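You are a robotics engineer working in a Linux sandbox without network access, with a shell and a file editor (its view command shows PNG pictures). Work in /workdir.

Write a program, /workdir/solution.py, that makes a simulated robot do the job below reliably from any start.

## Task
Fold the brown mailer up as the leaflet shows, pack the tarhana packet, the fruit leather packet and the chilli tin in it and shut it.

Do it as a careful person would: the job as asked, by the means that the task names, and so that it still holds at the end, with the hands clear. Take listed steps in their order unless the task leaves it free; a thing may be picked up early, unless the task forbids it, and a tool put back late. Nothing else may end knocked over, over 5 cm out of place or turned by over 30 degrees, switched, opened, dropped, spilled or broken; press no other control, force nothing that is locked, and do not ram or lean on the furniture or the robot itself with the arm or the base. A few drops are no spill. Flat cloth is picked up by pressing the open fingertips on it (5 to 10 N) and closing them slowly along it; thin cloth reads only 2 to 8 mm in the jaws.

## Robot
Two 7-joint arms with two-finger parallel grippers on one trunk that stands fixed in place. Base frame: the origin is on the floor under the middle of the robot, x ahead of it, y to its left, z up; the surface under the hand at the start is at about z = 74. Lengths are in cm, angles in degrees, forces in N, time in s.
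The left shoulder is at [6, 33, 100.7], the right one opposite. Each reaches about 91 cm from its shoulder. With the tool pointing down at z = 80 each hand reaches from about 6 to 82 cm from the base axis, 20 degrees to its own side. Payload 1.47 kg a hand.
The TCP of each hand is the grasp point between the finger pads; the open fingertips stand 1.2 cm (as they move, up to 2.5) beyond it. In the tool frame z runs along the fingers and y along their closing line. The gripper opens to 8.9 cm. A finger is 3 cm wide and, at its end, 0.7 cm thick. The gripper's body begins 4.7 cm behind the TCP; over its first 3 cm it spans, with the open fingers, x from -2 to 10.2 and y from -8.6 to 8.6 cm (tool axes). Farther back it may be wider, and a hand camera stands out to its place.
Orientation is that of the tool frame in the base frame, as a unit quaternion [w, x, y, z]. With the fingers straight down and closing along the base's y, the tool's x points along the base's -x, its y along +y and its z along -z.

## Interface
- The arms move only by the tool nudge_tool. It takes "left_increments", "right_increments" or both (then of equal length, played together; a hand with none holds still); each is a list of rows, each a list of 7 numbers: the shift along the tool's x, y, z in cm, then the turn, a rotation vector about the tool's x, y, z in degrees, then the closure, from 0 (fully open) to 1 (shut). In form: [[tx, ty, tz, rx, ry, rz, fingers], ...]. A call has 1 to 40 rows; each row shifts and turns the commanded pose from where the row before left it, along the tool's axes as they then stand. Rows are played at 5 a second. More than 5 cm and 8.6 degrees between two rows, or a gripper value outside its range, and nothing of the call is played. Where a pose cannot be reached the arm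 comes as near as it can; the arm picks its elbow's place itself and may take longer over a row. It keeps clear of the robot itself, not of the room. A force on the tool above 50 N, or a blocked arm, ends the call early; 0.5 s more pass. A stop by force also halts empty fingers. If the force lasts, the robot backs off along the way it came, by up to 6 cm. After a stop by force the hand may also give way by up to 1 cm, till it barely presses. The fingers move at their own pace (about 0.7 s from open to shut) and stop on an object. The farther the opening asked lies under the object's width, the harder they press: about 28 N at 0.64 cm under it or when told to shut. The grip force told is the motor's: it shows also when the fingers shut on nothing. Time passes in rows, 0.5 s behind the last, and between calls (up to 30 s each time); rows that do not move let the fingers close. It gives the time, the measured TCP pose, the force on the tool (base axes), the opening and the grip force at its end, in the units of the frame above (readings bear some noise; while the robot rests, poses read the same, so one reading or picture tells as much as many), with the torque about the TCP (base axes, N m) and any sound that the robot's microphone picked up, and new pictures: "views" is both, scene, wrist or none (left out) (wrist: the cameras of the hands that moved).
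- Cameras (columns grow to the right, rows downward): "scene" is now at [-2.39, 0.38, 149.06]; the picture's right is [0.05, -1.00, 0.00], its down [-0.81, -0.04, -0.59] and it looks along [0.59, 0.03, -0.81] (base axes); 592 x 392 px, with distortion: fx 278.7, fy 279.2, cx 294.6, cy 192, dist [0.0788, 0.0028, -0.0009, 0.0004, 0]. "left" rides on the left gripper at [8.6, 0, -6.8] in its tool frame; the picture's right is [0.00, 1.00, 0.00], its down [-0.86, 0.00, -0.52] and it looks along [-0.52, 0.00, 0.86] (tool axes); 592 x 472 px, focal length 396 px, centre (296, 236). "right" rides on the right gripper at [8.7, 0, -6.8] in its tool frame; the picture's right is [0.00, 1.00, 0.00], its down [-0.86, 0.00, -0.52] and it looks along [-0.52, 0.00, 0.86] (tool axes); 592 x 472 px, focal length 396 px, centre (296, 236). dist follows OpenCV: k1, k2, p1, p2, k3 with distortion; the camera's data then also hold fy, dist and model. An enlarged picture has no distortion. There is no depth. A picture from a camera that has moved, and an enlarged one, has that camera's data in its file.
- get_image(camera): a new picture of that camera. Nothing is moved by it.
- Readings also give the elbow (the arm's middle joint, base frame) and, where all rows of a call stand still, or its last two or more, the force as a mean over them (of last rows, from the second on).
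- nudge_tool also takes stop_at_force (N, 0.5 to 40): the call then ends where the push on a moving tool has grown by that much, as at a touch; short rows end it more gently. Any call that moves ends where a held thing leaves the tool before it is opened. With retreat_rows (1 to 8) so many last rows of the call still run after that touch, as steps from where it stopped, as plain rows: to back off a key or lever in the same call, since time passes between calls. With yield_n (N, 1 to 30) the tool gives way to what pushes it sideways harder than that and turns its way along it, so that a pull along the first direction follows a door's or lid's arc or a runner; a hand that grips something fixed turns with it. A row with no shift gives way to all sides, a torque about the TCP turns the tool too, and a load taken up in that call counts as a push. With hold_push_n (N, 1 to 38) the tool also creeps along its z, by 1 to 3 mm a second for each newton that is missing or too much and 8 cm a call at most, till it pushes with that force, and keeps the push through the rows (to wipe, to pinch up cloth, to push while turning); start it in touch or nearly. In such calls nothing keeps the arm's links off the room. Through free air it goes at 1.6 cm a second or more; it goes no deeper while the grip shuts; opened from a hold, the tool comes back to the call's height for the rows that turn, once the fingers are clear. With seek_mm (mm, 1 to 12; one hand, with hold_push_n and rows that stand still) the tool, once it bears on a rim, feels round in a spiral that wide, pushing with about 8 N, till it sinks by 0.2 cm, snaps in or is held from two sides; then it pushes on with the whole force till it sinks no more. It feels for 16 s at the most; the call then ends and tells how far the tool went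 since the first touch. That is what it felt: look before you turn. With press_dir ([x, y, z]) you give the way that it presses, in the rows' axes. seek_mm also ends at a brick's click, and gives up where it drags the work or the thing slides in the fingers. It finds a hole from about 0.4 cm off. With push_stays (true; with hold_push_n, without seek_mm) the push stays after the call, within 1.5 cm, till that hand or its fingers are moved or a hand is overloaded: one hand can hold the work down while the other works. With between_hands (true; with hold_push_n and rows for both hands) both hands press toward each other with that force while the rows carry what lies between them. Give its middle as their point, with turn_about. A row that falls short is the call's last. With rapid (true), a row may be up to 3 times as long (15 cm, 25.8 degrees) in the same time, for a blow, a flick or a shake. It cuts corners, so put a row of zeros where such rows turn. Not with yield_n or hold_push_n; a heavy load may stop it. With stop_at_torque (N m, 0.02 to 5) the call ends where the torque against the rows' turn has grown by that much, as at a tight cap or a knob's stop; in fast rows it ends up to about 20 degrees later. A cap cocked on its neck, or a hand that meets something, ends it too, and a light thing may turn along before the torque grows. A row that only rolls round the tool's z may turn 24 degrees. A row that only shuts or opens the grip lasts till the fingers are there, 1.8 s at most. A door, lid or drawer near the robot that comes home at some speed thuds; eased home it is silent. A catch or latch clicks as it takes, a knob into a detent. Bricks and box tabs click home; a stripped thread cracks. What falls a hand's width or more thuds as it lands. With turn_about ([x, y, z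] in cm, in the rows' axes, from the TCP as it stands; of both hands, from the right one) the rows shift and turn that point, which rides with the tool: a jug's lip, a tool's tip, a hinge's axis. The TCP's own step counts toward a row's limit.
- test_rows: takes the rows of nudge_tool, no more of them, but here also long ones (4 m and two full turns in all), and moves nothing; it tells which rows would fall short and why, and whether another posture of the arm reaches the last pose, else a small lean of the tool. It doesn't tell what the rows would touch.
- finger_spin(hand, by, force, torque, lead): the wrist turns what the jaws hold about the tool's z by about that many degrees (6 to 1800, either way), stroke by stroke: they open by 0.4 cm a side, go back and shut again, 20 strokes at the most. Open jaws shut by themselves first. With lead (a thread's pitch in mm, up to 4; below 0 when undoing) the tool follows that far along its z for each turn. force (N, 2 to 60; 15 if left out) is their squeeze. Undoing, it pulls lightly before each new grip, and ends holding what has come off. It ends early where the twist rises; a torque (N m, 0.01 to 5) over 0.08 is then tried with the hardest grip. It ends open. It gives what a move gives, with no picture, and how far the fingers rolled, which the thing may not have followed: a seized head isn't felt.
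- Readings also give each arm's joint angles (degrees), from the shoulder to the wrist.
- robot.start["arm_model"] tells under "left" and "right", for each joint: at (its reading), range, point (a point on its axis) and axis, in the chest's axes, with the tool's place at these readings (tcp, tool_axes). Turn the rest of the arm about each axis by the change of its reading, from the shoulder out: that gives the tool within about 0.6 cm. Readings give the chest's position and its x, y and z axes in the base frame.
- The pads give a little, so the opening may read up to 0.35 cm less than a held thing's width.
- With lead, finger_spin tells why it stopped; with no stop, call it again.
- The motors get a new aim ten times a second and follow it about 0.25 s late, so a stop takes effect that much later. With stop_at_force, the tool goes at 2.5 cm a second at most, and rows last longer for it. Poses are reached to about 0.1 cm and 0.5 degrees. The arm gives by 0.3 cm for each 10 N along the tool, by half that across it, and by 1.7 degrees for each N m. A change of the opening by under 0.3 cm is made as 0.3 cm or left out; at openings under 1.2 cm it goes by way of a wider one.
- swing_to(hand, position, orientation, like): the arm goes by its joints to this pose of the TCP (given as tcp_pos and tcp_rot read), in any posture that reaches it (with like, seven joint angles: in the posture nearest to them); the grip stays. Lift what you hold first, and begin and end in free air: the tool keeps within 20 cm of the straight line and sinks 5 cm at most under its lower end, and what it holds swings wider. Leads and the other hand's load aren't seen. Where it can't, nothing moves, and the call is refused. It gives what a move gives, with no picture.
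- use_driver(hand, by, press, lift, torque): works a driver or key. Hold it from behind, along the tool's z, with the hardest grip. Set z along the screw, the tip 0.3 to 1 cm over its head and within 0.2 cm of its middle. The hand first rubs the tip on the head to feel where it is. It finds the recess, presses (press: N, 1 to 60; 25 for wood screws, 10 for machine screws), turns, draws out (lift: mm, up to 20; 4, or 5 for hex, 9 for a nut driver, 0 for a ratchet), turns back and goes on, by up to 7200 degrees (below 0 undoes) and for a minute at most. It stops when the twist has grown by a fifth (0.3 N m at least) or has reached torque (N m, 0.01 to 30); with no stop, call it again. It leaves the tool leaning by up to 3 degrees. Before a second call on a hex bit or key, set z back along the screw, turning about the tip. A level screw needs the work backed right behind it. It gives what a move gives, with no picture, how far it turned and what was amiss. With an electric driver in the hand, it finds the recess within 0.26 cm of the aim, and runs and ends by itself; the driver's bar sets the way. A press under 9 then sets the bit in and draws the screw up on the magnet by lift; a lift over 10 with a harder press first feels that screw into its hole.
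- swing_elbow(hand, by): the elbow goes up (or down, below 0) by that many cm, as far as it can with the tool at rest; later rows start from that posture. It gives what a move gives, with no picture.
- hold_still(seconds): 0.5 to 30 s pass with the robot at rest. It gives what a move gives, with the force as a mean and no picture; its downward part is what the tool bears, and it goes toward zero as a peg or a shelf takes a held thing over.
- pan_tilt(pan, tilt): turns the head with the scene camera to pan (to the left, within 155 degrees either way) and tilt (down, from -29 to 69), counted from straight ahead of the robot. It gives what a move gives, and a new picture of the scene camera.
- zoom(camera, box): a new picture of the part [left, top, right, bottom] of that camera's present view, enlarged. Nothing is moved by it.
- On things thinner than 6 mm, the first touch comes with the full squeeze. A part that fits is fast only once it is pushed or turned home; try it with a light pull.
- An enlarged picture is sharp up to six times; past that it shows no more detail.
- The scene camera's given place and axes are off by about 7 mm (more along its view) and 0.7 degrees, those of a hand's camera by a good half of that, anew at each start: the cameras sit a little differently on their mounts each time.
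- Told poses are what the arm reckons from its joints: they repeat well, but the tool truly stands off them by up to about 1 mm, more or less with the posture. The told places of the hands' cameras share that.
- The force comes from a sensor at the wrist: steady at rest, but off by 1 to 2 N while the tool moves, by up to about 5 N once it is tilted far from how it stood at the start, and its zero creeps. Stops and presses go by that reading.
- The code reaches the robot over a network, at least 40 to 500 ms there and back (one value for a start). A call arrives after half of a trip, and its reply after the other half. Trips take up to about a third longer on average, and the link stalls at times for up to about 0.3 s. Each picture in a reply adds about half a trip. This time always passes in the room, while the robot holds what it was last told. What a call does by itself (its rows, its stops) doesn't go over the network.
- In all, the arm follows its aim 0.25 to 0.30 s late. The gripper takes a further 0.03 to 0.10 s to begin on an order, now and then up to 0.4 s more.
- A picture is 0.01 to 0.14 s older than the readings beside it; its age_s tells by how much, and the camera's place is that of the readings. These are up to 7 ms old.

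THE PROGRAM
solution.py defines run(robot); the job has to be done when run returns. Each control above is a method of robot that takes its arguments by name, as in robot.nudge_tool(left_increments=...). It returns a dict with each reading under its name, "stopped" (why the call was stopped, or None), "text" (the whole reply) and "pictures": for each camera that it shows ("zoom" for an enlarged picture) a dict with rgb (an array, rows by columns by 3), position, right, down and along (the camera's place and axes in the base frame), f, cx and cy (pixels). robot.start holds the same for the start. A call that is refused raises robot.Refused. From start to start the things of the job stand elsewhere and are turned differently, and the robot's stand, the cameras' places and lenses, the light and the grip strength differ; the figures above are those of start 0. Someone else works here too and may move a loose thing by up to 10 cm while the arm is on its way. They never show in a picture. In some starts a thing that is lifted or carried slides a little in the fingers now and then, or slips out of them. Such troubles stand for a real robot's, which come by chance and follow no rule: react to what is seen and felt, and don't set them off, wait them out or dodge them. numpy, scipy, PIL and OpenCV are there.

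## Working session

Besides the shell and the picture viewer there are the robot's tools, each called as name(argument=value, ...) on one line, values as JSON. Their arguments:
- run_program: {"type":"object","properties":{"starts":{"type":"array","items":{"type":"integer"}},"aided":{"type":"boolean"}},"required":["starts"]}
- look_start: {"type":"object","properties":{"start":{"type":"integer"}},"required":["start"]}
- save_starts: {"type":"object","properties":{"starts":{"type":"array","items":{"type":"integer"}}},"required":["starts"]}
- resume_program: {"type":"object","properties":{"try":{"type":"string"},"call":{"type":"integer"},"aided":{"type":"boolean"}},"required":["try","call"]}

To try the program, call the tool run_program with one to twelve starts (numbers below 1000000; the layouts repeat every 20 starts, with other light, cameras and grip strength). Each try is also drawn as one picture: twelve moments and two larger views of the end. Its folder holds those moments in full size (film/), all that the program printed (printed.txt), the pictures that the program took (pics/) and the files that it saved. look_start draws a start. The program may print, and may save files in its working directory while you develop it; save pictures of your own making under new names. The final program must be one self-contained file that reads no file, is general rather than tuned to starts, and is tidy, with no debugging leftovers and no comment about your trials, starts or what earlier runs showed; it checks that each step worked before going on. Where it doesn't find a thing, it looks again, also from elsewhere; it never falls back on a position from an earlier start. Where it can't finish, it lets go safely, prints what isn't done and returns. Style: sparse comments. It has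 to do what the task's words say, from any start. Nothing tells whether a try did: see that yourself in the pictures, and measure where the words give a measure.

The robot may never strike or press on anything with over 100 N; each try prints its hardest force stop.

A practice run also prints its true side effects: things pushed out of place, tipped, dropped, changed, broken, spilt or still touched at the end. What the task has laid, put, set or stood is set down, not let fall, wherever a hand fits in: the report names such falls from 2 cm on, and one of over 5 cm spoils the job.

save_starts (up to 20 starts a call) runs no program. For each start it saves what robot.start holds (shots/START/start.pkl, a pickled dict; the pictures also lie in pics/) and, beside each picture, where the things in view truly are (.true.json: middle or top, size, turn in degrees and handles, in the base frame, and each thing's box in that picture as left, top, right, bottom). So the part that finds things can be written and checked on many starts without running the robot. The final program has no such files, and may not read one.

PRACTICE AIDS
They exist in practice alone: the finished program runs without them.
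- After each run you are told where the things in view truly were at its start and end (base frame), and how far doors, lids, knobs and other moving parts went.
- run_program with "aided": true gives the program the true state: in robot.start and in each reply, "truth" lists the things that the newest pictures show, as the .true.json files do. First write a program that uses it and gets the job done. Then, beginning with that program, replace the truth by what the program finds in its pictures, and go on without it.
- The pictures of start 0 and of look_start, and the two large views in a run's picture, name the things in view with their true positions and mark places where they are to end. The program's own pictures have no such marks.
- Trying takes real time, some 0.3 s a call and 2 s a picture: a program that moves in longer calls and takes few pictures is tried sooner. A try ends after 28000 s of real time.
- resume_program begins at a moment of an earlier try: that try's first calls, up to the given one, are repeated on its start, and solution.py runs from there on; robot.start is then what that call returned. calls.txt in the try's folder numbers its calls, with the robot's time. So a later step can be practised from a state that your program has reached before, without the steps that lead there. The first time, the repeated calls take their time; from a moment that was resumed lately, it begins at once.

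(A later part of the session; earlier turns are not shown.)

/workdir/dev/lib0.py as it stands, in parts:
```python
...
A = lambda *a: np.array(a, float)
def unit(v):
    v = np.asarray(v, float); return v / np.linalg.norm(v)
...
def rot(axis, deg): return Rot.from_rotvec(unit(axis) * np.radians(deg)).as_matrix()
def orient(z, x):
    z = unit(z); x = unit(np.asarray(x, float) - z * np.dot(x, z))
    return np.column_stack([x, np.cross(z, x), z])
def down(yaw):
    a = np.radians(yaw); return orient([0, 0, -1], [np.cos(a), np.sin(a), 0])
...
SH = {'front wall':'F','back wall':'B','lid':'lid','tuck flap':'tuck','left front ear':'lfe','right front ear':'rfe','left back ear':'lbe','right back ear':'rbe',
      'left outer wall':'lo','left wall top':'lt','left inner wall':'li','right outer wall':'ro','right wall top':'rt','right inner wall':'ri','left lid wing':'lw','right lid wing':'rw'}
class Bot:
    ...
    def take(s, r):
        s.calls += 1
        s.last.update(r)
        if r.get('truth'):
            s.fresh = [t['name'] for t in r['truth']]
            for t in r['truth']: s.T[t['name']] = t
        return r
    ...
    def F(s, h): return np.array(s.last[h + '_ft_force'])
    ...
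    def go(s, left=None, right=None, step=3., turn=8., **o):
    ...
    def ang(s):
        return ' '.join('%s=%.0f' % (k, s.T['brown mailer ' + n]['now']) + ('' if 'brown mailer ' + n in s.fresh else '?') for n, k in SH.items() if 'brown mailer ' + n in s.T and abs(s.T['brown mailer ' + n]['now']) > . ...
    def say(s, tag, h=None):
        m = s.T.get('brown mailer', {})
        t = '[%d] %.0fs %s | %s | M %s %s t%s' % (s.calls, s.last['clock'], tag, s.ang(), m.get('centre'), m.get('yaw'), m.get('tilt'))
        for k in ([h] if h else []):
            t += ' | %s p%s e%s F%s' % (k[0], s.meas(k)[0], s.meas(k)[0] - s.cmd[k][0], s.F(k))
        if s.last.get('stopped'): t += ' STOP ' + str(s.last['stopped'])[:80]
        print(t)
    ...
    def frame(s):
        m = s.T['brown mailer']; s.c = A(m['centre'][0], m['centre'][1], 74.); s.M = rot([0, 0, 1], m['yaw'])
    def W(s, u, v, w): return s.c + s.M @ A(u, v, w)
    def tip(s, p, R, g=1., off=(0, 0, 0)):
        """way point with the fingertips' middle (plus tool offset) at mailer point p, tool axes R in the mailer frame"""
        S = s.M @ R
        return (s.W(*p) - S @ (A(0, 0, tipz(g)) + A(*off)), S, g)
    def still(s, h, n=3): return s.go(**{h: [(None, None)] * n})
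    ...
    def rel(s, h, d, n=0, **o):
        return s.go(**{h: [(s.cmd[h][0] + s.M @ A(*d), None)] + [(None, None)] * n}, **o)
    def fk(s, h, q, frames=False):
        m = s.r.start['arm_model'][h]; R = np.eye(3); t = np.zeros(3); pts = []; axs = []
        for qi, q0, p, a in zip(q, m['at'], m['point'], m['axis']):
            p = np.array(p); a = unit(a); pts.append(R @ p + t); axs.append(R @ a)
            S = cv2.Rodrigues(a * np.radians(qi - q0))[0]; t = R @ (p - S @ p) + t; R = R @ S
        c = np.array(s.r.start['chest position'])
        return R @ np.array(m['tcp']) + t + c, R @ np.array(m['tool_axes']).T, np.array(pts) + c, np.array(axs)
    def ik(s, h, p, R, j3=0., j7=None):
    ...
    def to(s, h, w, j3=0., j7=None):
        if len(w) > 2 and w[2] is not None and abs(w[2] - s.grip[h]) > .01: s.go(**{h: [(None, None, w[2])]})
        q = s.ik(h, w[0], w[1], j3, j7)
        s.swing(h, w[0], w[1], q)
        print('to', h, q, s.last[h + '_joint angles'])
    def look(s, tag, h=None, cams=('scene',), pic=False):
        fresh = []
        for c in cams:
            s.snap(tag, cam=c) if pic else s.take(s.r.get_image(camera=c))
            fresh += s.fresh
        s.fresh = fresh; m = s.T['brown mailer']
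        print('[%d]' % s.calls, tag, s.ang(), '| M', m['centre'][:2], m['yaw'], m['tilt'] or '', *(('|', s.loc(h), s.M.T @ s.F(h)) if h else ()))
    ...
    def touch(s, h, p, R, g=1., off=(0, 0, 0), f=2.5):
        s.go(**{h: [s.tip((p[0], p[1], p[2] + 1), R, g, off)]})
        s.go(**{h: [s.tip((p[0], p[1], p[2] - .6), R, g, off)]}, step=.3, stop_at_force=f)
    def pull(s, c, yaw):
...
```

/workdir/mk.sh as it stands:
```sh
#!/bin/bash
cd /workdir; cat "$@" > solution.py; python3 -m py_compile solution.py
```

View /workdir/runs/002_start17/leaf.png

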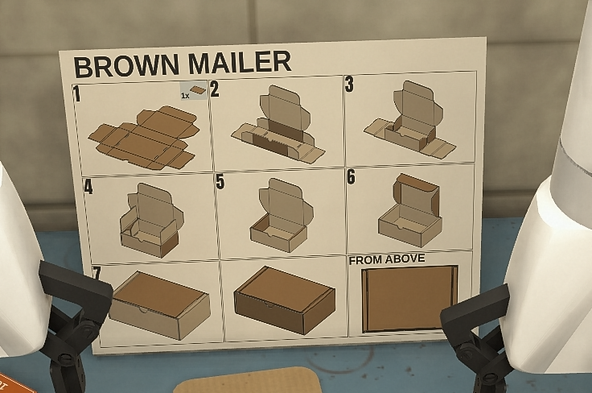

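View /workdir/runs/002_start17/blank.png

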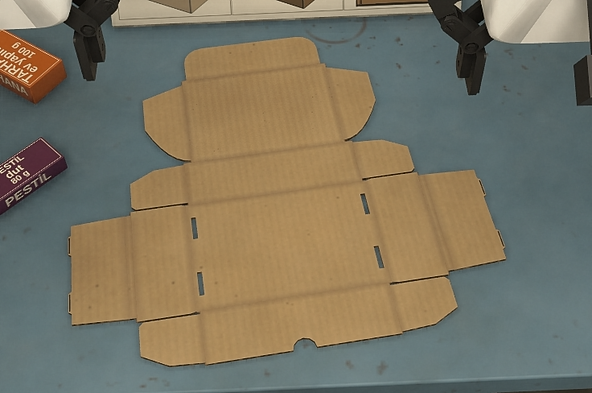

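```bash
cd /workdir && python3 -c "
import json
t=json.load(open('shots/17/pics/000_scene.true.json'))
t=t if isinstance(t,list) else t.get('things',t)
for x in t: print(json.dumps(x)[:420])
"
```

```text
{"name": "brown mailer", "centre": [48.2, -0.2, 74.1], "size": [18.6, 12.3, 0.3], "yaw": -83.0, "tilt": 0, "foot_top_z": [74.0, 74.3], "box": [254, 199, 322, 243]}
{"name": "tarhana packet", "centre": [72.9, 29.4, 75.4], "size": [9.5, 5.2, 2.8], "yaw": 54.0, "tilt": 0, "foot_top_z": [74.0, 76.8], "box": [184, 149, 214, 174]}
{"name": "brown mailer inside", "top": [48.6, -0.2, 74.3], "size": [14.2, 9.6], "yaw": -83.0}
{"name": "fruit leather packet", "centre": [57.0, 27.2, 75.0], "size": [9.5, 4.0, 2.0], "yaw": -46.0, "tilt": 0, "foot_top_z": [74.0, 76.0], "box": [180, 185, 214, 213]}
{"name": "chilli tin", "centre": [43.9, -41.4, 75.5], "size": [5.2, 5.2, 3.0], "yaw": -164.0, "tilt": 0, "foot_top_z": [74.0, 77.0], "box": [420, 215, 443, 235]}
{"name": "brown mailer right front ear", "centre": [41.0, -12.9, 74.1], "handles": [[41.7, -15.1, 74.1]], "moves": "turns", "axis": [-0.99, -0.13, 0.0], "pivot": [40.4, -10.3, 74.1], "now": -0.0, "shut_open": [90.0, 0.0], "box": [321, 231, 343, 250]}
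{"name": "brown mailer right inner wall", "centre": [50.5, -18.3, 74.1], "handles": [[50.7, -20.2, 74.1]], "moves": "turns", "axis": [-0.99, -0.13, 0.0], "pivot": [50.2, -15.6, 74.1], "now": 0.0, "shut_open": [90.0, 0.0], "box": [332, 196, 360, 230]}
{"name": "brown mailer right wall top", "centre": [50.1, -15.3, 74.1], "moves": "turns", "axis": [-0.99, -0.13, 0.0], "pivot": [50.1, -14.9, 74.1], "now": 0.0, "shut_open": [90.0, 0.0], "box": [331, 198, 343, 230]}
{"name": "brown mailer right outer wall", "centre": [49.7, -12.2, 74.1], "moves": "turns", "axis": [-0.99, -0.13, 0.0], "pivot": [49.4, -9.5, 74.1], "now": 0.0, "shut_open": [90.0, 0.0], "box": [313, 197, 341, 234]}
{"name": "brown mailer left inner wall", "centre": [45.9, 17.9, 74.1], "handles": [[45.7, 19.8, 74.1]], "moves": "turns", "axis": [0.99, 0.13, 0.0], "pivot": [46.3, 15.2, 74.1], "now": 0.0, "shut_open": [90.0, 0.0], "box": [214, 212, 235, 248]}
{"name": "brown mailer left wall top", "centre": [46.3, 14.9, 74.1], "moves": "turns", "axis": [0.99, 0.13, 0.0], "pivot": [46.4, 14.5, 74.1], "now": 0.0, "shut_open": [90.0, 0.0], "box": [233, 211, 238, 246]}
{"name": "brown mailer left outer wall", "centre": [46.7, 11.8, 74.1], "moves": "turns", "axis": [0.99, 0.13, 0.0], "pivot": [47.1, 9.0, 74.1], "now": 0.0, "shut_open": [90.0, 0.0], "box": [235, 208, 257, 247]}
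{"name": "brown mailer left front ear", "centre": [38.0, 10.3, 74.1], "handles": [[38.2, 12.6, 74.1]], "moves": "turns", "axis": [0.99, 0.13, 0.0], "pivot": [38.2, 7.6, 74.1], "now": -0.0, "shut_open": [90.0, 0.0], "box": [238, 244, 260, 262]}
{"name": "brown mailer front wall", "centre": [39.4, -1.3, 74.1], "moves": "turns", "axis": [-0.13, 0.99, 0.0], "pivot": [42.1, -1.0, 74.1], "now": 0.0, "shut_open": [90.0, 0.0], "box": [258, 234, 326, 261]}
{"name": "brown mailer left back ear", "centre": [55.5, 12.5, 74.1], "handles": [[54.8, 14.7, 74.1]], "moves": "turns", "axis": [0.99, 0.13, 0.0], "pivot": [56.0, 9.8, 74.1], "now": 0.0, "shut_open": [90.0, 0.0], "box": [235, 194, 255, 210]}
{"name": "brown mailer right back ear", "centre": [58.4, -10.7, 74.1], "handles": [[58.3, -13.0, 74.1]], "moves": "turns", "axis": [-0.99, -0.13, 0.0], "pivot": [58.2, -8.0, 74.1], "now": 0.0, "shut_open": [90.0, 0.0], "box": [309, 186, 329, 199]}
```

```bash
cd /workdir && cat > dev/kin.py <<'EOF'
import pickle,sys
exec(open('/workdir/dev/lib0.py').read())
class Fake:
    def __init__(s,n): s.start=pickle.load(open('/workdir/shots/%d/start.pkl'%n,'rb'))
def bot(n=17): return Bot(Fake(n))
EOF
python3 - <<'EOF'
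exec(open('/workdir/dev/kin.py').read())
b=bot()
for h in ('left','right'):
    m=b.r.start['arm_model'][h]; print(h,m['range'])
t,S,P,X=b.fk('right',b.last['right_joint angles']); print(P, X, t)
for n in range(20):
    s=Fake(n).start; print(n,s['chest position'],s['head pan, tilt'],end=';')
print()
s_=np.sin; c_=np.cos; r=np.radians
for al in (30,45):
  for x in (28,45):
    for y in (-5,5,15):
      for az in (0,):
        R=orient([s_(r(al))*c_(r(az)),s_(r(al))*s_(r(az)),-c_(r(al))],[1,0,0])
        print(al,x,y,az,b.ik('right',A(x,y,73),R,0), b.ik('right',A(x,y,73),R,-40), b.ik('right',A(x,y,73),R,40))
EOF
```

```text
left [[-175.0, 175.0], [-116.0, 118.0], [-175.0, 175.0], [-3.0, 181.0], [-175.0, 175.0], [-95.0, 178.0], [-175.0, 175.0]]
right [[-175.0, 175.0], [-116.0, 118.0], [-175.0, 175.0], [-3.0, 181.0], [-175.0, 175.0], [-95.0, 178.0], [-175.0, 175.0]]
[[  6.   -33.   100.7 ]
 [  6.   -33.   100.7 ]
 [  3.91 -46.65 126.55]
 [  8.27 -44.2  128.19]
 [ 36.65 -23.53 128.53]
 [ 36.65 -23.53 128.53]
 [ 42.42 -18.6  118.82]] [[ 0.    0.    1.  ]
 [-0.99  0.15  0.  ]
 [-0.07 -0.47  0.88]
 [-0.55  0.75  0.35]
 [ 0.74  0.64 -0.2 ]
 [-0.65  0.76 -0.  ]
 [ 0.   -0.   -1.  ]] [ 42.42 -18.63 103.84]
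0 [-0.01, 0.0, 100.66] [2.8, 53.8];1 [0.01, -0.01, 100.7] [-7.2, 53.3];2 [0.0, 0.02, 100.7] [-4.6, 53.1];3 [0.0, -0.01, 100.68] [7.1, 53.0];4 [0.01, -0.0, 100.7] [8.4, 49.2];5 [0.01, -0.01, 100.71] [-4.8, 53.3];6 [0.0, 0.02, 100.71] [2.1, 55.0];7 [0.0, -0.02, 100.71] [12.7, 48.5];8 [-0.02, -0.0, 100.71] [-1.2, 52.8];9 [0.01, 0.0, 100.7] [0.3, 52.6];10 [0.0, 0.01, 100.68] [2.2, 50.5];11 [-0.01, -0.0, 100.69] [11.3, 46.0];12 [0.01, -0.01, 100.71] [-10.1, 52.3];13 [-0.01, -0.0, 100.69] [-4.5, 54.7];14 [-0.01, 0.01, 100.71] [13.0, 43.4];15 [-0.01, 0.01, 100.7] [-2.0, 50.0];16 [0.0, -0.01, 100.69] [-4.7, 51.1];17 [-0.0, 0.0, 100.7] [-3.0, 51.1];18 [0.0, 0.01, 100.71] [-4.5, 45.1];19 [-0.0, 0.0, 100.7] [3.0, 50.4];
30 28 -5 0 [ 83.78  28.45   0.   145.87  93.68 -29.87 -11.41] [ 97.6   15.61 -40.   151.85 -88.61  15.72 146.4 ] [ 17.41  15.52  40.   152.11 -95.37  34.16 145.34]
30 28 5 0 [ 66.33  21.69   0.   136.58 -73.65  28.5  134.71] [106.39  27.27 -40.   139.48 -52.18  14.14 121.56] [ 27.84  28.05  40.   135.67 -85.09  43.95 138.4 ]
30 28 15 0 [ 72.31  32.61   0.   118.11 -58.58  33.93 123.43] [112.15  40.97 -40.   122.44 -14.16  19.38  94.12] [ 37.02  40.97  40.   116.12 -79.65  53.36 131.65]
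30 45 -5 0 [ 35.62  24.86   0.   131.79 -95.85  17.02 127.95] [ 87.25  36.27 -40.   142.66  13.96  -9.74  42.53] [ 19.12  44.66  40.   125.64  79.98 -48.08 -42.68]
30 45 5 0 [ 46.54  32.23   0.   119.92 -74.52  22.12 115.79] [ 88.73  40.98 -40.   127.01 -12.26   3.36  72.11] [ 11.07  40.31  40.   119.06 -91.52  42.41 119.14]
30 45 15 0 [ 55.11  42.09   0.   102.84 -57.27  29.18 104.82] [ 93.43  52.36 -40.   107.17   9.41  16.63  60.73] [ 23.52  51.07  40.   100.65 -84.67  50.75 113.42]
45 28 -5 0 [ 69.41  15.59   0.   152.53 -98.4   42.   163.27] [110.06  20.52 -40.   152.08 -94.77  29.81 165.12] [ 45.33  52.85  40.   144.44  74.7  -77.17   0.42]
45 28 5 0 [ 74.88  25.05   0.   135.8  -85.15  43.24 152.47] [113.85  31.78 -40.   136.96 -71.63  25.75 147.74] [ 36.26  32.04  40.   135.8  -94.69  61.06 152.5 ]
45 28 15 0 [ 78.58  35.76   0.   116.68 -73.67  46.24 141.11] [115.37  44.05 -40.   119.92 -44.96  26.32 126.46] [ 43.65  44.36  40.   115.97 -91.12  67.97 143.87]
45 45 -5 0 [ 60.32  41.97   0.   135.6   62.51 -43.83  -3.05] [ 97.82  49.38 -40.   143.79  34.21 -24.36  39.63] [ 20.59  54.42  40.   130.81  59.68 -69.34 -24.44]
45 45 5 0 [ 67.98  50.51   0.   109.47  89.4  -40.96 -28.95] [ 88.19  41.62 -40.   120.82 -85.56  13.27 144.23] [  15.88   41.33   40.    122.56 -108.97   55.22  137.35]
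45 45 15 0 [ 59.33  43.28   0.   103.73 -82.27  37.86 130.27] [ 92.95  51.98 -40.   107.45 -46.98  15.65 114.62] [  27.35   52.08   40.    103.97 -102.08   61.04  129.38]
```

```bash
cd /workdir
cat > dev/lib1.py <<'EOF'
# name: parent, hinge middle (u, v), outward way, length, half width
PANELS = {'F': (None, (0, -6.15), (0, -1), 5.47, 9.0), 'B': (None, (0, 6.15), (0, 1), 5.47, 9.0),
          'lid': ('B', (0, 11.64), (0, 1), 11.97, 8.19), 'tuck': ('lid', (0, 23.61), (0, 1), 4.8, 8.0)}
for k_, s_ in (('l', -1), ('r', 1)):
    PANELS.update({k_ + 'fe': ('F', (9.0 * s_, -8.95), (s_, 0), 5.7, 2.6), k_ + 'be': ('B', (9.0 * s_, 8.95), (s_, 0), 5.7, 2.6),
                   k_ + 'o': (None, (9.32 * s_, 0), (s_, 0), 5.51, 6.1), k_ + 't': (k_ + 'o', (14.83 * s_, 0), (s_, 0), .69, 6.0),
                   k_ + 'i': (k_ + 't', (15.52 * s_, 0), (s_, 0), 5.43, 5.85), k_ + 'w': ('lid', (8.19 * s_, 17.6), (s_, 0), 4.5, 5.7)})
UP = A(0, 0, 1)
def carry(name, ang):
    if name is None: return np.eye(3), np.zeros(3)
    parent, at, e = PANELS[name][:3]
    R, t = carry(parent, ang); p = A(*at, .15); S = rot(np.cross(A(*e, 0), UP), ang.get(name, 0))
    return R @ S, R @ (p - S @ p) + t
def panel(name, ang):
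    """hinge middle, outward way, way along the hinge (+u or +v when flat), normal of the inner face"""
    R, t = carry(name, ang); at, e = PANELS[name][1:3]
    return R @ A(*at, .15) + t, R @ A(*e, 0), R @ A(abs(e[1]), abs(e[0]), 0), R @ UP
def fingers(g=1.):
    """points on the fingers, from the tips' middle, tool axes"""
    o = 8.9 * (1 - g) / 2; P = []
    for h in np.r_[0, .09, np.arange(.3, 6.5, .1)]:
        x = np.interp(h, [0, .09, .3], [1.25, 1.46, 1.55]); y = np.interp(h, [0, .9, 6.5], [.45, 1.3, 4.4])
        for s in (-1, 1):
            for a in np.linspace(-x, x, 9): P += [(a, s * o, -h), (a, s * (o + y), -h)]
            for a in np.linspace(0, y, 5)[1:-1]: P += [(-x, s * (o + a), -h), (x, s * (o + a), -h)]
    return np.array(P)
_FG = {}
def bear(name, ang, R, r, t=0., g=1., key=(0, 0, 0), side=-1, gap=0., L=None):
    """place of the tips' middle so that the tool point `key` is r from the hinge, t along it, and the fingers just touch that face"""
    H, e, l, n = panel(name, ang); n = side * n
    if g not in _FG: _FG[g] = fingers(g)
    Q = (_FG[g] - A(*key)) @ R.T
    L = PANELS[name][3] if L is None else L
    m = (r + Q @ e < L) & (abs(t + Q @ l) < PANELS[name][4])
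    d = (-Q[m] @ n).max() + .15 + gap
    return H + r * e + t * l + d * n - R @ A(*key)
def lean(al, way, x):
    """fingers down, their tips leading by al degrees along the level direction `way`"""
    a = np.radians(al); return orient(np.sin(a) * unit(A(*way, 0)) - np.cos(a) * UP, x)
def truth(b): return {k: b.T['brown mailer ' + n]['now'] for n, k in SH.items() if 'brown mailer ' + n in b.T}
def hold(b, h, p, R, g=.15, depth=1.1):
    b.touch(h, p, R, g); b.rel(h, (0, 0, -depth), 2)
EOF
cat > dev/e7.py <<'EOF'
def run(robot):
    b = Bot(robot); b.frame()
    b.pull((39.5,0),-90)
    if abs(b.c[0]-39.5)>.6: return
    Rh = orient([.4,0,-1],[-1,0,0]); Rs = lean(35,(0,1),[0,1,0])
    def at(a,**k): return b.tip(bear('F',{'F':a},Rs,4.2,4.5,key=(1.55,0,0),**k),Rs)
    p0=bear('F',{'F':0},Rs,4.2,4.5,key=(1.55,0,0))-Rs[:,0]*.9
    b.to('left',b.tip((-12,0,14),Rh,.15))
    b.to('right',b.tip(p0-Rs[:,2]*10,Rs))
    hold(b,'left',(-5,0,.3),Rh); b.say('hold','left')
    b.go(right=[b.tip(p0,Rs)],step=1); b.still('right'); b.look('in','right')
    b.go(right=[at(-4)],step=.5)
    cur=0; C=('scene',)
    for a in (25,50,90,105,115):
        b.go(right=[at(x) for x in np.arange(cur,a+.1,5)]+[(None,None)]*3,step=.5); b.look('hold%d'%a,'right',C,True)
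        if b.last['stopped'] or b.T['brown mailer front wall']['now']<a-15: return
        if a==90:
            for x in (85,80,75,70,65): b.go(right=[at(x)]+[(None,None)]*3); b.look('  back%d'%x,'right',C)
        cur=max(0,a-55)
        b.go(right=[at(x) for x in np.arange(min(a,65) if a==90 else a,cur-.1,-5)]); b.look('free',None,C)
        if a in (90,115):
            b.take(robot.hold_still(seconds=10)); b.look('10s',None,C)
            b.take(robot.hold_still(seconds=30)); b.look('40s',None,C)
EOF
./mk.sh dev/lib0.py dev/lib1.py dev/e7.py
```

```text
(no output)
```

run_program(starts=[17], aided=true)

```text
start 17: the program ran to its end; ended at 113 s after 46 calls; force stops 0; side effects: pc box is still touched; pc box front is still touched; picture: runs/018_start17/film.png
truly, at the start (base frame, cm): brown mailer middle [48.2, -0.2, 74.1], turned -83.0 degrees; tarhana packet middle [72.9, 29.4, 75.4], turned 54.0 degrees; brown mailer inside top [48.6, -0.2, 74.3], turned -83.0 degrees; fruit leather packet middle [57.0, 27.2, 75.0], turned -46.0 degrees; chilli tin middle [43.9, -41.4, 75.5], turned -164.0 degrees; brown mailer right front ear middle [41.0, -12.9, 74.1], turned to -0.0 degrees (shut 90.0, open 0.0); brown mailer right inner wall middle [50.5, -18.3, 74.1], turned to 0.0 degrees (shut 90.0, open 0.0); brown mailer right wall top middle [50.1, -15.3, 74.1], turned to 0.0 degrees (shut 90.0, open 0.0); brown mailer right outer wall middle [49.7, -12.2, 74.1], turned to 0.0 degrees (shut 90.0, open 0.0); brown mailer left inner wall middle [45.9, 17.9, 74.1], turned to 0.0 degrees (shut 90.0, open 0.0); brown mailer left wall top middle [46.3, 14.9, 74.1], turned to 0.0 degrees (shut 90.0, open 0.0); brown mailer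 left outer wall middle [46.7, 11.8, 74.1], turned to 0.0 degrees (shut 90.0, open 0.0); brown mailer left front ear middle [38.0, 10.3, 74.1], turned to -0.0 degrees (shut 90.0, open 0.0); brown mailer front wall middle [39.4, -1.3, 74.1], turned to 0.0 degrees (shut 90.0, open 0.0); brown mailer left back ear middle [55.5, 12.5, 74.1], turned to 0.0 degrees (shut 90.0, open 0.0); brown mailer right back ear middle [58.4, -10.7, 74.1], turned to 0.0 degrees (shut 90.0, open 0.0)
truly, at the end (base frame, cm): brown mailer middle [40.7, -0.1, 74.1], turned -85.0 degrees; tarhana packet middle [72.9, 29.4, 75.4], turned 54.0 degrees; brown mailer inside top [41.1, -0.1, 74.3], turned -85.0 degrees; fruit leather packet middle [57.0, 27.2, 75.0], turned -46.0 degrees; brown mailer front wall middle [34.1, -0.7, 76.8], turned to 80.1 degrees (shut 90.0, open 0.0); brown mailer left outer wall middle [39.7, 12.0, 74.2], turned to 0.0 degrees (shut 90.0, open 0.0); brown mailer right front ear middle [35.1, -12.3, 76.7], turned to 0.0 degrees (shut 90.0, open 0.0); brown mailer left front ear middle [33.2, 11.0, 76.7], turned to 0.0 degrees (shut 90.0, open 0.0); brown mailer left wall top middle [39.5, 15.0, 74.2], turned to -0.0 degrees (shut 90.0, open 0.0); brown mailer back wall middle [49.6, 0.7, 74.2], turned to -0.0 degrees (shut 90.0, open 0.0); brown mailer left back ear middle [48.5, 12.3, 74.2], turned to 0.0 degrees (shut 90.0, open 0.0); brown mailer left inner wall middle [39.2, 18.1, 74.2], turned to 0.0 degrees (shut 90.0, open 0.0); brown mailer right outer wall middle [41.8, -12.2, 74.2], turned to 0.0 degrees (shut 90.0, open 0.0); brown mailer right wall top middle [42.0, -15.2, 74.2], turned to -0.0 degrees (shut 90.0, open 0.0); brown mailer right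 inner wall middle [42.3, -18.3, 74.2], turned to 0.0 degrees (shut 90.0, open 0.0); brown mailer lid middle [58.3, 1.4, 74.2], turned to 0.0 degrees (shut 90.0, open 0.0)
truly, parts that move: brown mailer right front ear turns from 90 (shut) to 0 (open) degrees: -0 at the start, -0 to -0 on the way, 0 at the end; brown mailer right inner wall turns from 90 (shut) to 0 (open) degrees: 0 at the start, 0 to 0 on the way, 0 at the end; brown mailer right wall top turns from 90 (shut) to 0 (open) degrees: 0 at the start, 0 to 0 on the way, -0 at the end; brown mailer right outer wall turns from 90 (shut) to 0 (open) degrees: 0 at the start, 0 to 0 on the way, 0 at the end; brown mailer left inner wall turns from 90 (shut) to 0 (open) degrees: 0 at the start, 0 to 0 on the way, 0 at the end; brown mailer left wall top turns from 90 (shut) to 0 (open) degrees: 0 at the start, 0 to 0 on the way, -0 at the end; brown mailer left outer wall turns from 90 (shut) to 0 (open) degrees: 0 at the start, 0 to 0 on the way, 0 at the end; brown mailer left front ear turns from 90 (shut) to 0 (open) degrees: -0 at the start, -0 to -0 on the way, 0 at the end
[8] pulled  | M [39.6, -0.3] -90.0 
to left [ 23.63 -13.58   0.   147.16  30.84  41.58  91.17] [20.0, -13.5, 3.6, 147.0, 31.7, 42.1, 90.6]
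to right [ 79.55 -10.64   0.   161.98 -61.87  39.76 132.5 ] [73.6, -10.7, 6.1, 162.0, -60.6, 39.0, 131.4]
[14] 33s hold |  | M [39.6, -0.3, 74.1] -90.0 t0 | l p[39.72  5.3  76.23] e[ 0.12 -0.08  0.87] F[-3.8  3.  21.3]
[17] in  | M [39.6, -0.3] -90.0  | [  4.48 -12.4   -3.24] [-0.4  0.2  0.1]
[20] hold25 F=21 | M [39.7, -0.3] -90.0  | [  4.57 -11.64   0.17] [ 0.3 -2.  -4.3]
[22] free F=7 | M [39.7, -0.3] -90.0 
[24] hold50 F=45 | M [39.8, -0.3] -90.0  | [  4.54 -10.48   2.17] [ 0.8 -3.5 -2.7]
[26] free F=21 | M [39.8, -0.3] -90.0 
[28] hold90 F=80 | M [40.0, -0.3] -89.0  | [ 4.52 -7.64  3.55] [ 1.3 -4.7  0.9]
[30]   back85 F=77 | M [40.0, -0.3] -89.0  | [ 4.52 -7.94  3.47] [ 0.7 -2.8 -0.4]
[32]   back80 F=72 | M [40.0, -0.3] -89.0  | [ 4.52 -8.25  3.38] [ 0.1 -2.6 -0.8]
[34]   back75 F=67 | M [40.0, -0.3] -89.0  | [ 4.54 -8.62  3.26] [ 0.9 -2.3 -0.8]
[36]   back70 F=62 | M [40.0, -0.3] -89.0  | [ 4.54 -9.    3.11] [ 0.6 -1.2 -0.9]
[38]   back65 F=58 | M [40.0, -0.3] -89.0  | [ 4.52 -9.31  3.01] [-0.1 -0.4 -1.4]
[40] free F=41 | M [40.0, -0.3] -89.0 
[42] 10s F=41 | M [40.0, -0.3] -89.0 
[44] 40s F=41 | M [40.0, -0.3] -89.0 
[46] hold105 F=80 | M [40.7, -0.1] -85.0  | [ 4.63 -6.62  3.3 ] [ 2.1 -6.1  0.9]
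```

```bash
cd /workdir && python3 - <<'EOF'
from PIL import Image
import glob
d='runs/018_start17/'
print(sorted(glob.glob(d+'film/*'))[:20])
im=Image.open(d+'film.png'); print(im.size)
EOF
```

```text
['runs/018_start17/film/00_0s.png', 'runs/018_start17/film/01_14s.png', 'runs/018_start17/film/02_29s.png', 'runs/018_start17/film/03_37s.png', 'runs/018_start17/film/04_44s.png', 'runs/018_start17/film/05_52s.png', 'runs/018_start17/film/06_60s.png', 'runs/018_start17/film/07_63s.png', 'runs/018_start17/film/08_66s.png', 'runs/018_start17/film/09_78s.png', 'runs/018_start17/film/10_109s.png', 'runs/018_start17/film/11_113s.png']
(1280, 1000)
```

View /workdir/runs/018_start17/film.png

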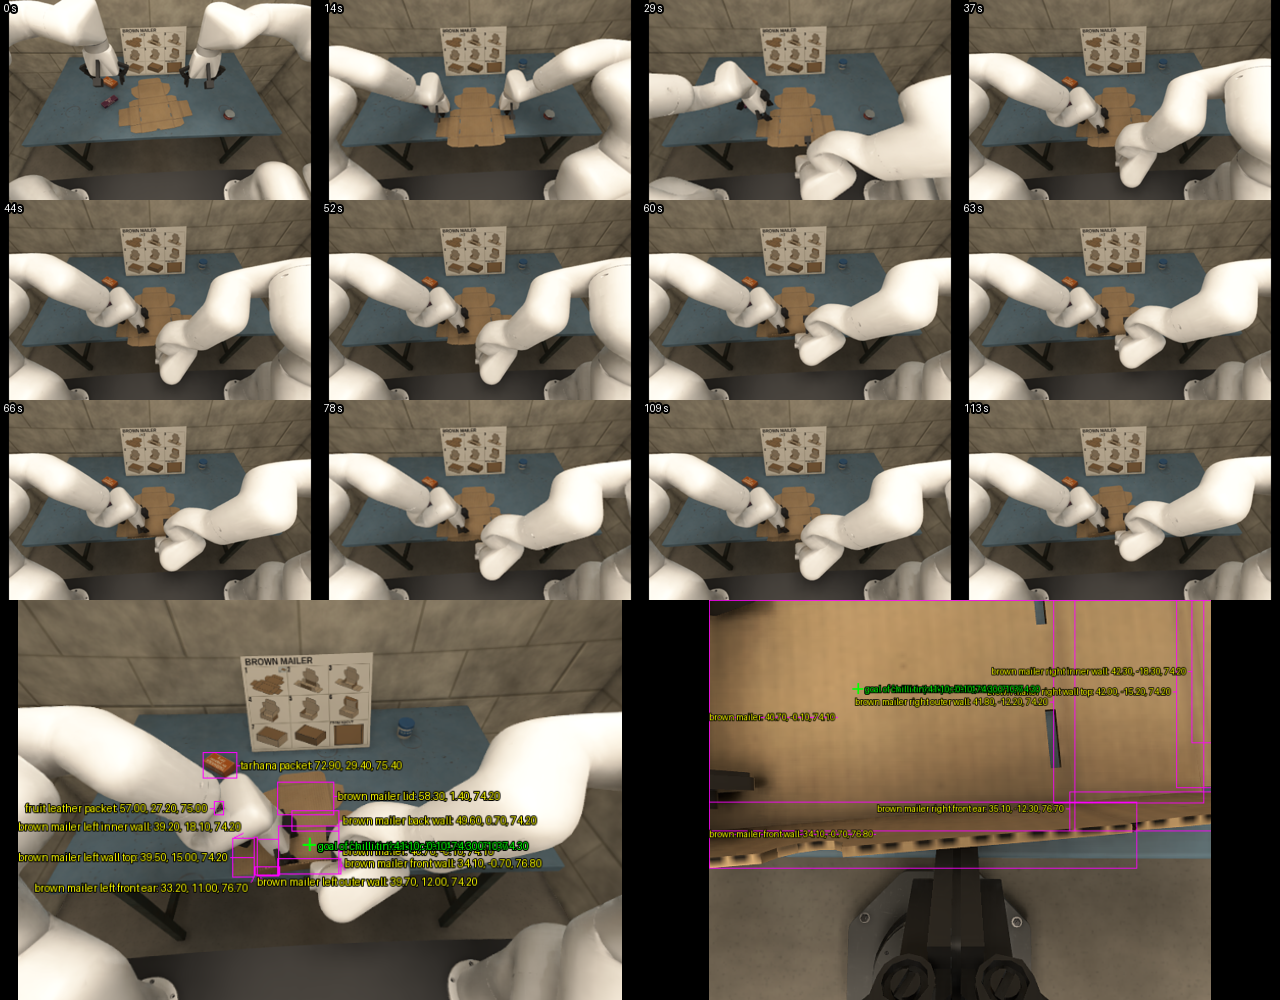

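```bash
cd /workdir && cat > dev/e7.py <<'EOF'
def run(robot):
    b = Bot(robot); b.frame()
    Rh = lean(40,(1,0),[-1,0,0]); Rs = lean(35,(0,1),[0,1,0])
    def at(a,**k): return b.tip(bear('F',{'F':a},Rs,4.2,3.5,key=(1.55,0,0),**k),Rs)
    p0=bear('F',{'F':0},Rs,4.2,3.5,key=(1.55,0,0))-Rs[:,0]*.9
    b.to('left',b.tip((-8,6,14),Rh,0))
    b.to('right',b.tip(p0-Rs[:,2]*10,Rs))
    hold(b,'left',(0,6.5,1.1),Rh,0); b.say('hold','left')
    b.go(right=[b.tip(p0,Rs)],step=1)
    b.go(right=[at(-4)],step=.5)
    cur=0; C=('scene',)
    for a,t in ((95,0),(95,0),(95,30),(95,0),(125,0),(150,0),(170,0),(170,20),(180,0)):
        b.go(right=[at(x) for x in np.arange(cur,a+.1,5)]+[(None,None)]*3,step=.5); b.look('hold%d'%a,'right',C)
        if b.last['stopped'] or b.T['brown mailer front wall']['now']<a-20: return
        if t: b.take(robot.hold_still(seconds=t)); print('   after',t,b.M.T@b.F('right'))
        cur=round(a*.4/5)*5
        b.go(right=[at(x) for x in np.arange(a,cur-.1,-5)]); b.look('free',None,C)
    b.take(robot.hold_still(seconds=30)); b.look('30s',None,C)
EOF
./mk.sh dev/lib0.py dev/lib1.py dev/e7.py; head -12 runs/018*/calls.txt | cut -c1-150
```

```text
1 2.7 s nudge_tool
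2 3.7 s nudge_tool
3 5.4 s nudge_tool
4 6.4 s nudge_tool
5 8.1 s nudge_tool
6 13.8 s nudge_tool
7 15.4 s nudge_tool
8 15.4 s get_image
9 16.8 s nudge_tool
10 22.6 s swing_to
11 29.1 s swing_to
12 30.7 s nudge_tool
```

resume_program(try="018_start17", call=8, aided=true)

```text
start 17: the program ran to its end; ended at 122 s after 35 calls; force stops 0; side effects: pc box is still touched; pc box front is still touched; pc box back is still touched; picture: runs/019_start17/film.png
truly, at the start (base frame, cm): brown mailer middle [48.2, -0.2, 74.1], turned -83.0 degrees; tarhana packet middle [72.9, 29.4, 75.4], turned 54.0 degrees; brown mailer inside top [48.6, -0.2, 74.3], turned -83.0 degrees; fruit leather packet middle [57.0, 27.2, 75.0], turned -46.0 degrees; chilli tin middle [43.9, -41.4, 75.5], turned -164.0 degrees; brown mailer right front ear middle [41.0, -12.9, 74.1], turned to -0.0 degrees (shut 90.0, open 0.0); brown mailer right inner wall middle [50.5, -18.3, 74.1], turned to 0.0 degrees (shut 90.0, open 0.0); brown mailer right wall top middle [50.1, -15.3, 74.1], turned to 0.0 degrees (shut 90.0, open 0.0); brown mailer right outer wall middle [49.7, -12.2, 74.1], turned to 0.0 degrees (shut 90.0, open 0.0); brown mailer left inner wall middle [45.9, 17.9, 74.1], turned to 0.0 degrees (shut 90.0, open 0.0); brown mailer left wall top middle [46.3, 14.9, 74.1], turned to 0.0 degrees (shut 90.0, open 0.0); brown mailer left outer wall middle [46.7, 11.8, 74.1], turned to 0.0 degrees (shut 90.0, open 0.0); brown mailer left front ear middle [38.0, 10.3, 74.1], turned to -0.0 degrees (shut 90.0, open 0.0); brown mailer front wall middle [39.4, -1.3, 74.1], turned to 0.0 degrees (shut 90.0, open 0.0); brown mailer left back ear middle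 [55.5, 12.5, 74.1], turned to 0.0 degrees (shut 90.0, open 0.0); brown mailer right back ear middle [58.4, -10.7, 74.1], turned to 0.0 degrees (shut 90.0, open 0.0)
truly, at the end (base frame, cm): brown mailer middle [39.9, -0.4, 74.1], turned -90.0 degrees; tarhana packet middle [72.9, 29.4, 75.4], turned 54.0 degrees; brown mailer inside top [40.3, -0.4, 74.3], turned -90.0 degrees; fruit leather packet middle [57.0, 27.2, 75.0], turned -46.0 degrees; brown mailer back wall middle [48.8, -0.4, 74.1], turned to -0.0 degrees (shut 90.0, open 0.0); brown mailer front wall middle [35.9, -0.4, 75.7], turned to 144.4 degrees (shut 90.0, open 0.0); brown mailer right front ear middle [35.3, -11.9, 76.5], turned to -22.2 degrees (shut 90.0, open 0.0); brown mailer right outer wall middle [39.9, -12.5, 74.2], turned to 0.1 degrees (shut 90.0, open 0.0); brown mailer lid middle [57.5, -0.3, 74.1], turned to 0.0 degrees (shut 90.0, open 0.0); brown mailer left back ear middle [48.6, 11.3, 74.2], turned to 0.0 degrees (shut 90.0, open 0.0); brown mailer right back ear middle [48.7, -12.1, 74.2], turned to 0.0 degrees (shut 90.0, open 0.0); brown mailer left outer wall middle [39.8, 11.7, 74.2], turned to 0.1 degrees (shut 90.0, open 0.0); brown mailer right wall top middle [39.9, -15.6, 74.2], turned to -0.0 degrees (shut 90.0, open 0.0); brown mailer left lid wing middle [57.6, 9.9, 74.2], turned to 0.0 degrees (shut 90.0, open 0.0); brown mailer left front ear middle [35.2, 11.1, 76.5], turned to -22.2 degrees (shut 90.0, open 0.0); brown mailer right lid wing middle [57.7, -10.6, 74.2], turned to 0.0 degrees (shut 90.0, open 0.0)
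truly, parts that move: brown mailer right front ear turns from 90 (shut) to 0 (open) degrees: -0 at the start, -22.2 to -0 on the way, -22.2 at the end; brown mailer right inner wall turns from 90 (shut) to 0 (open) degrees: 0 at the start, 0 to 0 on the way, 0 at the end; brown mailer right wall top turns from 90 (shut) to 0 (open) degrees: 0 at the start, 0 to 0 on the way, -0 at the end; brown mailer right outer wall turns from 90 (shut) to 0 (open) degrees: 0 at the start, 0 to 0.2 on the way, 0.1 at the end; brown mailer left inner wall turns from 90 (shut) to 0 (open) degrees: 0 at the start, 0 to 0 on the way, 0 at the end; brown mailer left wall top turns from 90 (shut) to 0 (open) degrees: 0 at the start, 0 to 0 on the way, -0 at the end; brown mailer left outer wall turns from 90 (shut) to 0 (open) degrees: 0 at the start, 0 to 0.2 on the way, 0.1 at the end; brown mailer left front ear turns from 90 (shut) to 0 (open) degrees: -0 at the start, -22.2 to -0 on the way, -22.2 at the end
to left [ 18.87   0.94   0.   136.49  59.03  45.19  64.46] [29.7, 0.9, -10.8, 136.6, 59.1, 45.1, 64.3]
to right [ 79.95  -8.75   0.   160.06 -61.59  39.95 132.6 ] [78.2, -8.9, 1.8, 160.2, -61.5, 39.7, 132.3]
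[6] 33s hold |  | M [39.6, -0.3, 74.1] -90.0 t0 | l p[46.22  0.38 76.1 ] e[ 0.07 -0.05  1.01] F[-6.6  4.8 22. ]
[10] hold95 F=90 | M [39.8, -0.4] -90.0  | [ 3.6  -7.23  3.53] [ 1.4 -3.9 -0.5]
[12] free F=46 | M [39.8, -0.4] -90.0 
[14] hold95 F=91 | M [39.8, -0.4] -90.0  | [ 3.52 -7.19  3.61] [ 0.5 -3.9  1.5]
[16] free F=49 | M [39.8, -0.4] -90.0 
[18] hold95 F=90 | M [39.8, -0.4] -90.0  | [ 3.49 -7.16  3.58] [-0.3 -3.8  1.5]
   after 30 [-0.  -3.3  1.6]
[21] free F=52 | M [39.8, -0.4] -90.0 
[23] hold95 F=90 | M [39.8, -0.4] -90.0  | [ 3.49 -7.17  3.59] [ 0.4 -3.4  1.4]
[25] free F=52 | M [39.8, -0.4] -90.0 
[27] hold125 F=121 | M [39.8, -0.4] -90.0  | [ 3.44 -5.05  2.91] [-0.6 -2.8  2.8]
[29] free F=63 | M [39.8, -0.4] -90.0 
[31] hold150 F=140 lfe=-10 rfe=-10 | M [39.8, -0.4] -90.0  | [ 3.53 -4.    2.03] [ 2.2 -4.   8.1]
[33] free F=75 lfe=-1 rfe=-1 | M [39.8, -0.4] -90.0 
[35] hold170 F=144 lfe=-22 rfe=-22 | M [39.9, -0.4] -90.0  | [ 3.5  -3.88  1.7 ] [ 2.8 -9.6 11.1]
```

```bash
cd /workdir
cat geo.py | head -40; ls runs/00[3-6]*/ | head -40
```

```text
import json,pickle,numpy as np,collections
acc=collections.defaultdict(lambda: collections.defaultdict(list))
for s in range(20):
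    T={}
    for c in ['scene','left','right']:
        for t in json.load(open(f'shots/{s}/pics/000_{c}.true.json'))['things']: T[t['name']]=t
    m=T['brown mailer']; c=np.array(m['centre']); 
    a=np.radians(m['yaw'])
    # refine yaw from symmetric pairs
    angs=[]
    for n in T:
        if ' right ' in n and n.replace(' right ',' left ') in T:
            d=np.array(T[n]['centre'])-np.array(T[n.replace(' right ',' left ')]['centre'])
            angs.append((np.arctan2(d[1],d[0])-a+np.pi)%(2*np.pi)-np.pi)
    if angs: a+=np.mean(angs)
    R=np.array([[np.cos(a),-np.sin(a),0],[np.sin(a),np.cos(a),0],[0,0,1]])
    c[2]=74
    for n,t in T.items():
        if 'moves' in t:
            for k in ['centre','pivot']: acc[n][k].append(R.T@(np.array(t[k])-c))
            acc[n]['axis'].append(R.T@np.array(t['axis']))
            if 'handles' in t: acc[n]['h'].append(R.T@(np.array(t['handles'][0])-c))
            acc[n]['so'].append(t['shut_open'])
np.set_printoptions(precision=2,suppress=True)
for n in sorted(acc):
    print(n[13:],len(acc[n]['centre']),{k:np.mean(v,0) for k,v in acc[n].items()}.__repr__().replace('array','').replace('  ',''))
runs/003_start17/:
calls.txt
film
film.png
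pics
printed.txt
s01_open.png
s02_shut.png
s03_l1.png
s04_l2.png
s05_l3.png
solution.py

runs/004_start17/:
calls.txt
film
film.png
keep.pkl
pics
printed.txt
s01_open.png
s02_shut.png
s03_side.png
s04_a0.png
s05_a4.png
s06_a15.png
s07_a30.png
solution.py

runs/005_start17/:
calls.txt
film
film.png
pics
printed.txt
s01_lifted.png
s02_under.png
s03_hold45.png
s04_hold70.png
s05_hold90.png
```

```bash
cd /workdir && cat > dev/e8.py <<'EOF'
import pickle
def run(robot):
    b = Bot(robot); b.frame(); out=[]
    b.go(left=[(A(40,40,100),None)])
    for u,v in ((11,-8),(17,0),(11,9),(10,20),(4,26),(0,-8)):
        R=b.M@orient([0,-.52,-.86],[0,-1,0]) if 0 else down(180)
        R=R@rot([0,1,0],0)
        p=b.W(u,v,0)+A(0,0,14)-R[:,0]*(8.7-20.8*.52/.86)
        b.go(right=[(p,R,0)],step=4)
        r=b.take(robot.get_image(camera='right')); out.append((r['pictures']['right'],dict(b.T)))
    pickle.dump(out,open('views.pkl','wb'))
EOF
./mk.sh dev/lib0.py dev/lib1.py dev/e8.py
```

```text
(no output)
```

resume_program(try="018_start17", call=8, aided=true)

```text
start 17: the program ran to its end; ended at 28 s after 13 calls; force stops 0; side effects: none; picture: runs/020_start17/film.png
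truly, at the start (base frame, cm): brown mailer middle [48.2, -0.2, 74.1], turned -83.0 degrees; tarhana packet middle [72.9, 29.4, 75.4], turned 54.0 degrees; brown mailer inside top [48.6, -0.2, 74.3], turned -83.0 degrees; fruit leather packet middle [57.0, 27.2, 75.0], turned -46.0 degrees; chilli tin middle [43.9, -41.4, 75.5], turned -164.0 degrees; brown mailer right front ear middle [41.0, -12.9, 74.1], turned to -0.0 degrees (shut 90.0, open 0.0); brown mailer right inner wall middle [50.5, -18.3, 74.1], turned to 0.0 degrees (shut 90.0, open 0.0); brown mailer right wall top middle [50.1, -15.3, 74.1], turned to 0.0 degrees (shut 90.0, open 0.0); brown mailer right outer wall middle [49.7, -12.2, 74.1], turned to 0.0 degrees (shut 90.0, open 0.0); brown mailer left inner wall middle [45.9, 17.9, 74.1], turned to 0.0 degrees (shut 90.0, open 0.0); brown mailer left wall top middle [46.3, 14.9, 74.1], turned to 0.0 degrees (shut 90.0, open 0.0); brown mailer left outer wall middle [46.7, 11.8, 74.1], turned to 0.0 degrees (shut 90.0, open 0.0); brown mailer left front ear middle [38.0, 10.3, 74.1], turned to -0.0 degrees (shut 90.0, open 0.0); brown mailer front wall middle [39.4, -1.3, 74.1], turned to 0.0 degrees (shut 90.0, open 0.0); brown mailer left back ear middle [55.5, 12.5, 74.1], turned to 0.0 degrees (shut 90.0, open 0.0); brown mailer right back ear middle [58.4, -10.7, 74.1], turned to 0.0 degrees (shut 90.0, open 0.0)
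truly, at the end (base frame, cm): brown mailer middle [39.6, -0.3, 74.2], turned -90.0 degrees; tarhana packet middle [72.9, 29.4, 75.4], turned 54.0 degrees; brown mailer inside top [40.0, -0.3, 74.3], turned -90.0 degrees; fruit leather packet middle [57.0, 27.2, 75.0], turned -46.0 degrees; brown mailer front wall middle [30.7, -0.2, 74.2], turned to -0.0 degrees (shut 90.0, open 0.0); brown mailer left front ear middle [30.8, 11.5, 74.2], turned to 0.0 degrees (shut 90.0, open 0.0); brown mailer right front ear middle [30.8, -12.0, 74.2], turned to 0.0 degrees (shut 90.0, open 0.0); brown mailer left outer wall middle [39.6, 11.8, 74.2], turned to 0.0 degrees (shut 90.0, open 0.0); brown mailer right outer wall middle [39.6, -12.4, 74.2], turned to -0.0 degrees (shut 90.0, open 0.0); brown mailer left wall top middle [39.6, 14.9, 74.2], turned to -0.0 degrees (shut 90.0, open 0.0); brown mailer right wall top middle [39.6, -15.5, 74.1], turned to -0.0 degrees (shut 90.0, open 0.0); brown mailer back wall middle [48.5, -0.3, 74.2], turned to -0.0 degrees (shut 90.0, open 0.0); brown mailer left inner wall middle [39.6, 18.0, 74.2], turned to 0.0 degrees (shut 90.0, open 0.0); brown mailer right inner wall middle [39.6, -18.5, 74.2], turned to 0.0 degrees (shut 90.0, open 0.0); brown mailer left back ear middle [48.4, 11.4, 74.2], turned to 0.0 degrees (shut 90.0, open 0.0); brown mailer right back ear middle [48.3, -12.0, 74.2], turned to 0.0 degrees (shut 90.0, open 0.0)
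truly, parts that move: brown mailer right front ear turns from 90 (shut) to 0 (open) degrees: -0 at the start, -0 to -0 on the way, 0 at the end; brown mailer right inner wall turns from 90 (shut) to 0 (open) degrees: 0 at the start, 0 to 0 on the way, 0 at the end; brown mailer right wall top turns from 90 (shut) to 0 (open) degrees: 0 at the start, 0 to 0 on the way, -0 at the end; brown mailer right outer wall turns from 90 (shut) to 0 (open) degrees: 0 at the start, 0 to 0 on the way, -0 at the end; brown mailer left inner wall turns from 90 (shut) to 0 (open) degrees: 0 at the start, 0 to 0 on the way, 0 at the end; brown mailer left wall top turns from 90 (shut) to 0 (open) degrees: 0 at the start, 0 to 0 on the way, -0 at the end; brown mailer left outer wall turns from 90 (shut) to 0 (open) degrees: 0 at the start, 0 to 0 on the way, 0 at the end; brown mailer left front ear turns from 90 (shut) to 0 (open) degrees: -0 at the start, -0 to -0 on the way, 0 at the end
```

```bash
cd /workdir && python3 - <<'EOF'
import pickle,numpy as np,cv2
V=pickle.load(open('runs/020_start17/views.pkl','rb'))
print(V[0][0].keys())
S=28
tiles=[]
for (c,T),(u0,v0) in zip(V,((11,-8),(17,0),(11,9),(10,19),(4,25),(0,-8))):
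    us=u0+(np.arange(14*S)-7*S)/S; vs=v0-(np.arange(14*S)-7*S)/S
    U,W=np.meshgrid(us,vs)
    P=np.stack([39.6+W,-0.25-U,np.full_like(U,74.3)],-1)-np.array(c['position'])
    z=P@c['along']; x=c['cx']+c['f']*(P@c['right'])/z; y=c['cy']+c['f']*(P@c['down'])/z
    im=cv2.remap(c['rgb'],(x-.5).astype('f'),(y-.5).astype('f'),cv2.INTER_CUBIC)
    for k in range(-7,8):
        for a in range(-7,8): cv2.circle(im,((k+7)*S,(a+7)*S),1,(255,255,0) if (u0+k)%5==0 or (v0-a)%5==0 else (0,0,0),-1)
    cv2.putText(im,'c=%d,%d'%(u0,v0),(5,15),0,.5,(255,255,255),1); cv2.circle(im,(7*S,7*S),3,(255,0,0),-1)
    tiles.append(im)
cv2.imwrite('v/a.png',np.vstack([np.hstack(tiles[:3]),np.hstack(tiles[3:])])[...,::-1])
EOF
```

```text
dict_keys(['position', 'right', 'down', 'along', 'f', 'cx', 'cy', 'age_s', 'rgb'])
```

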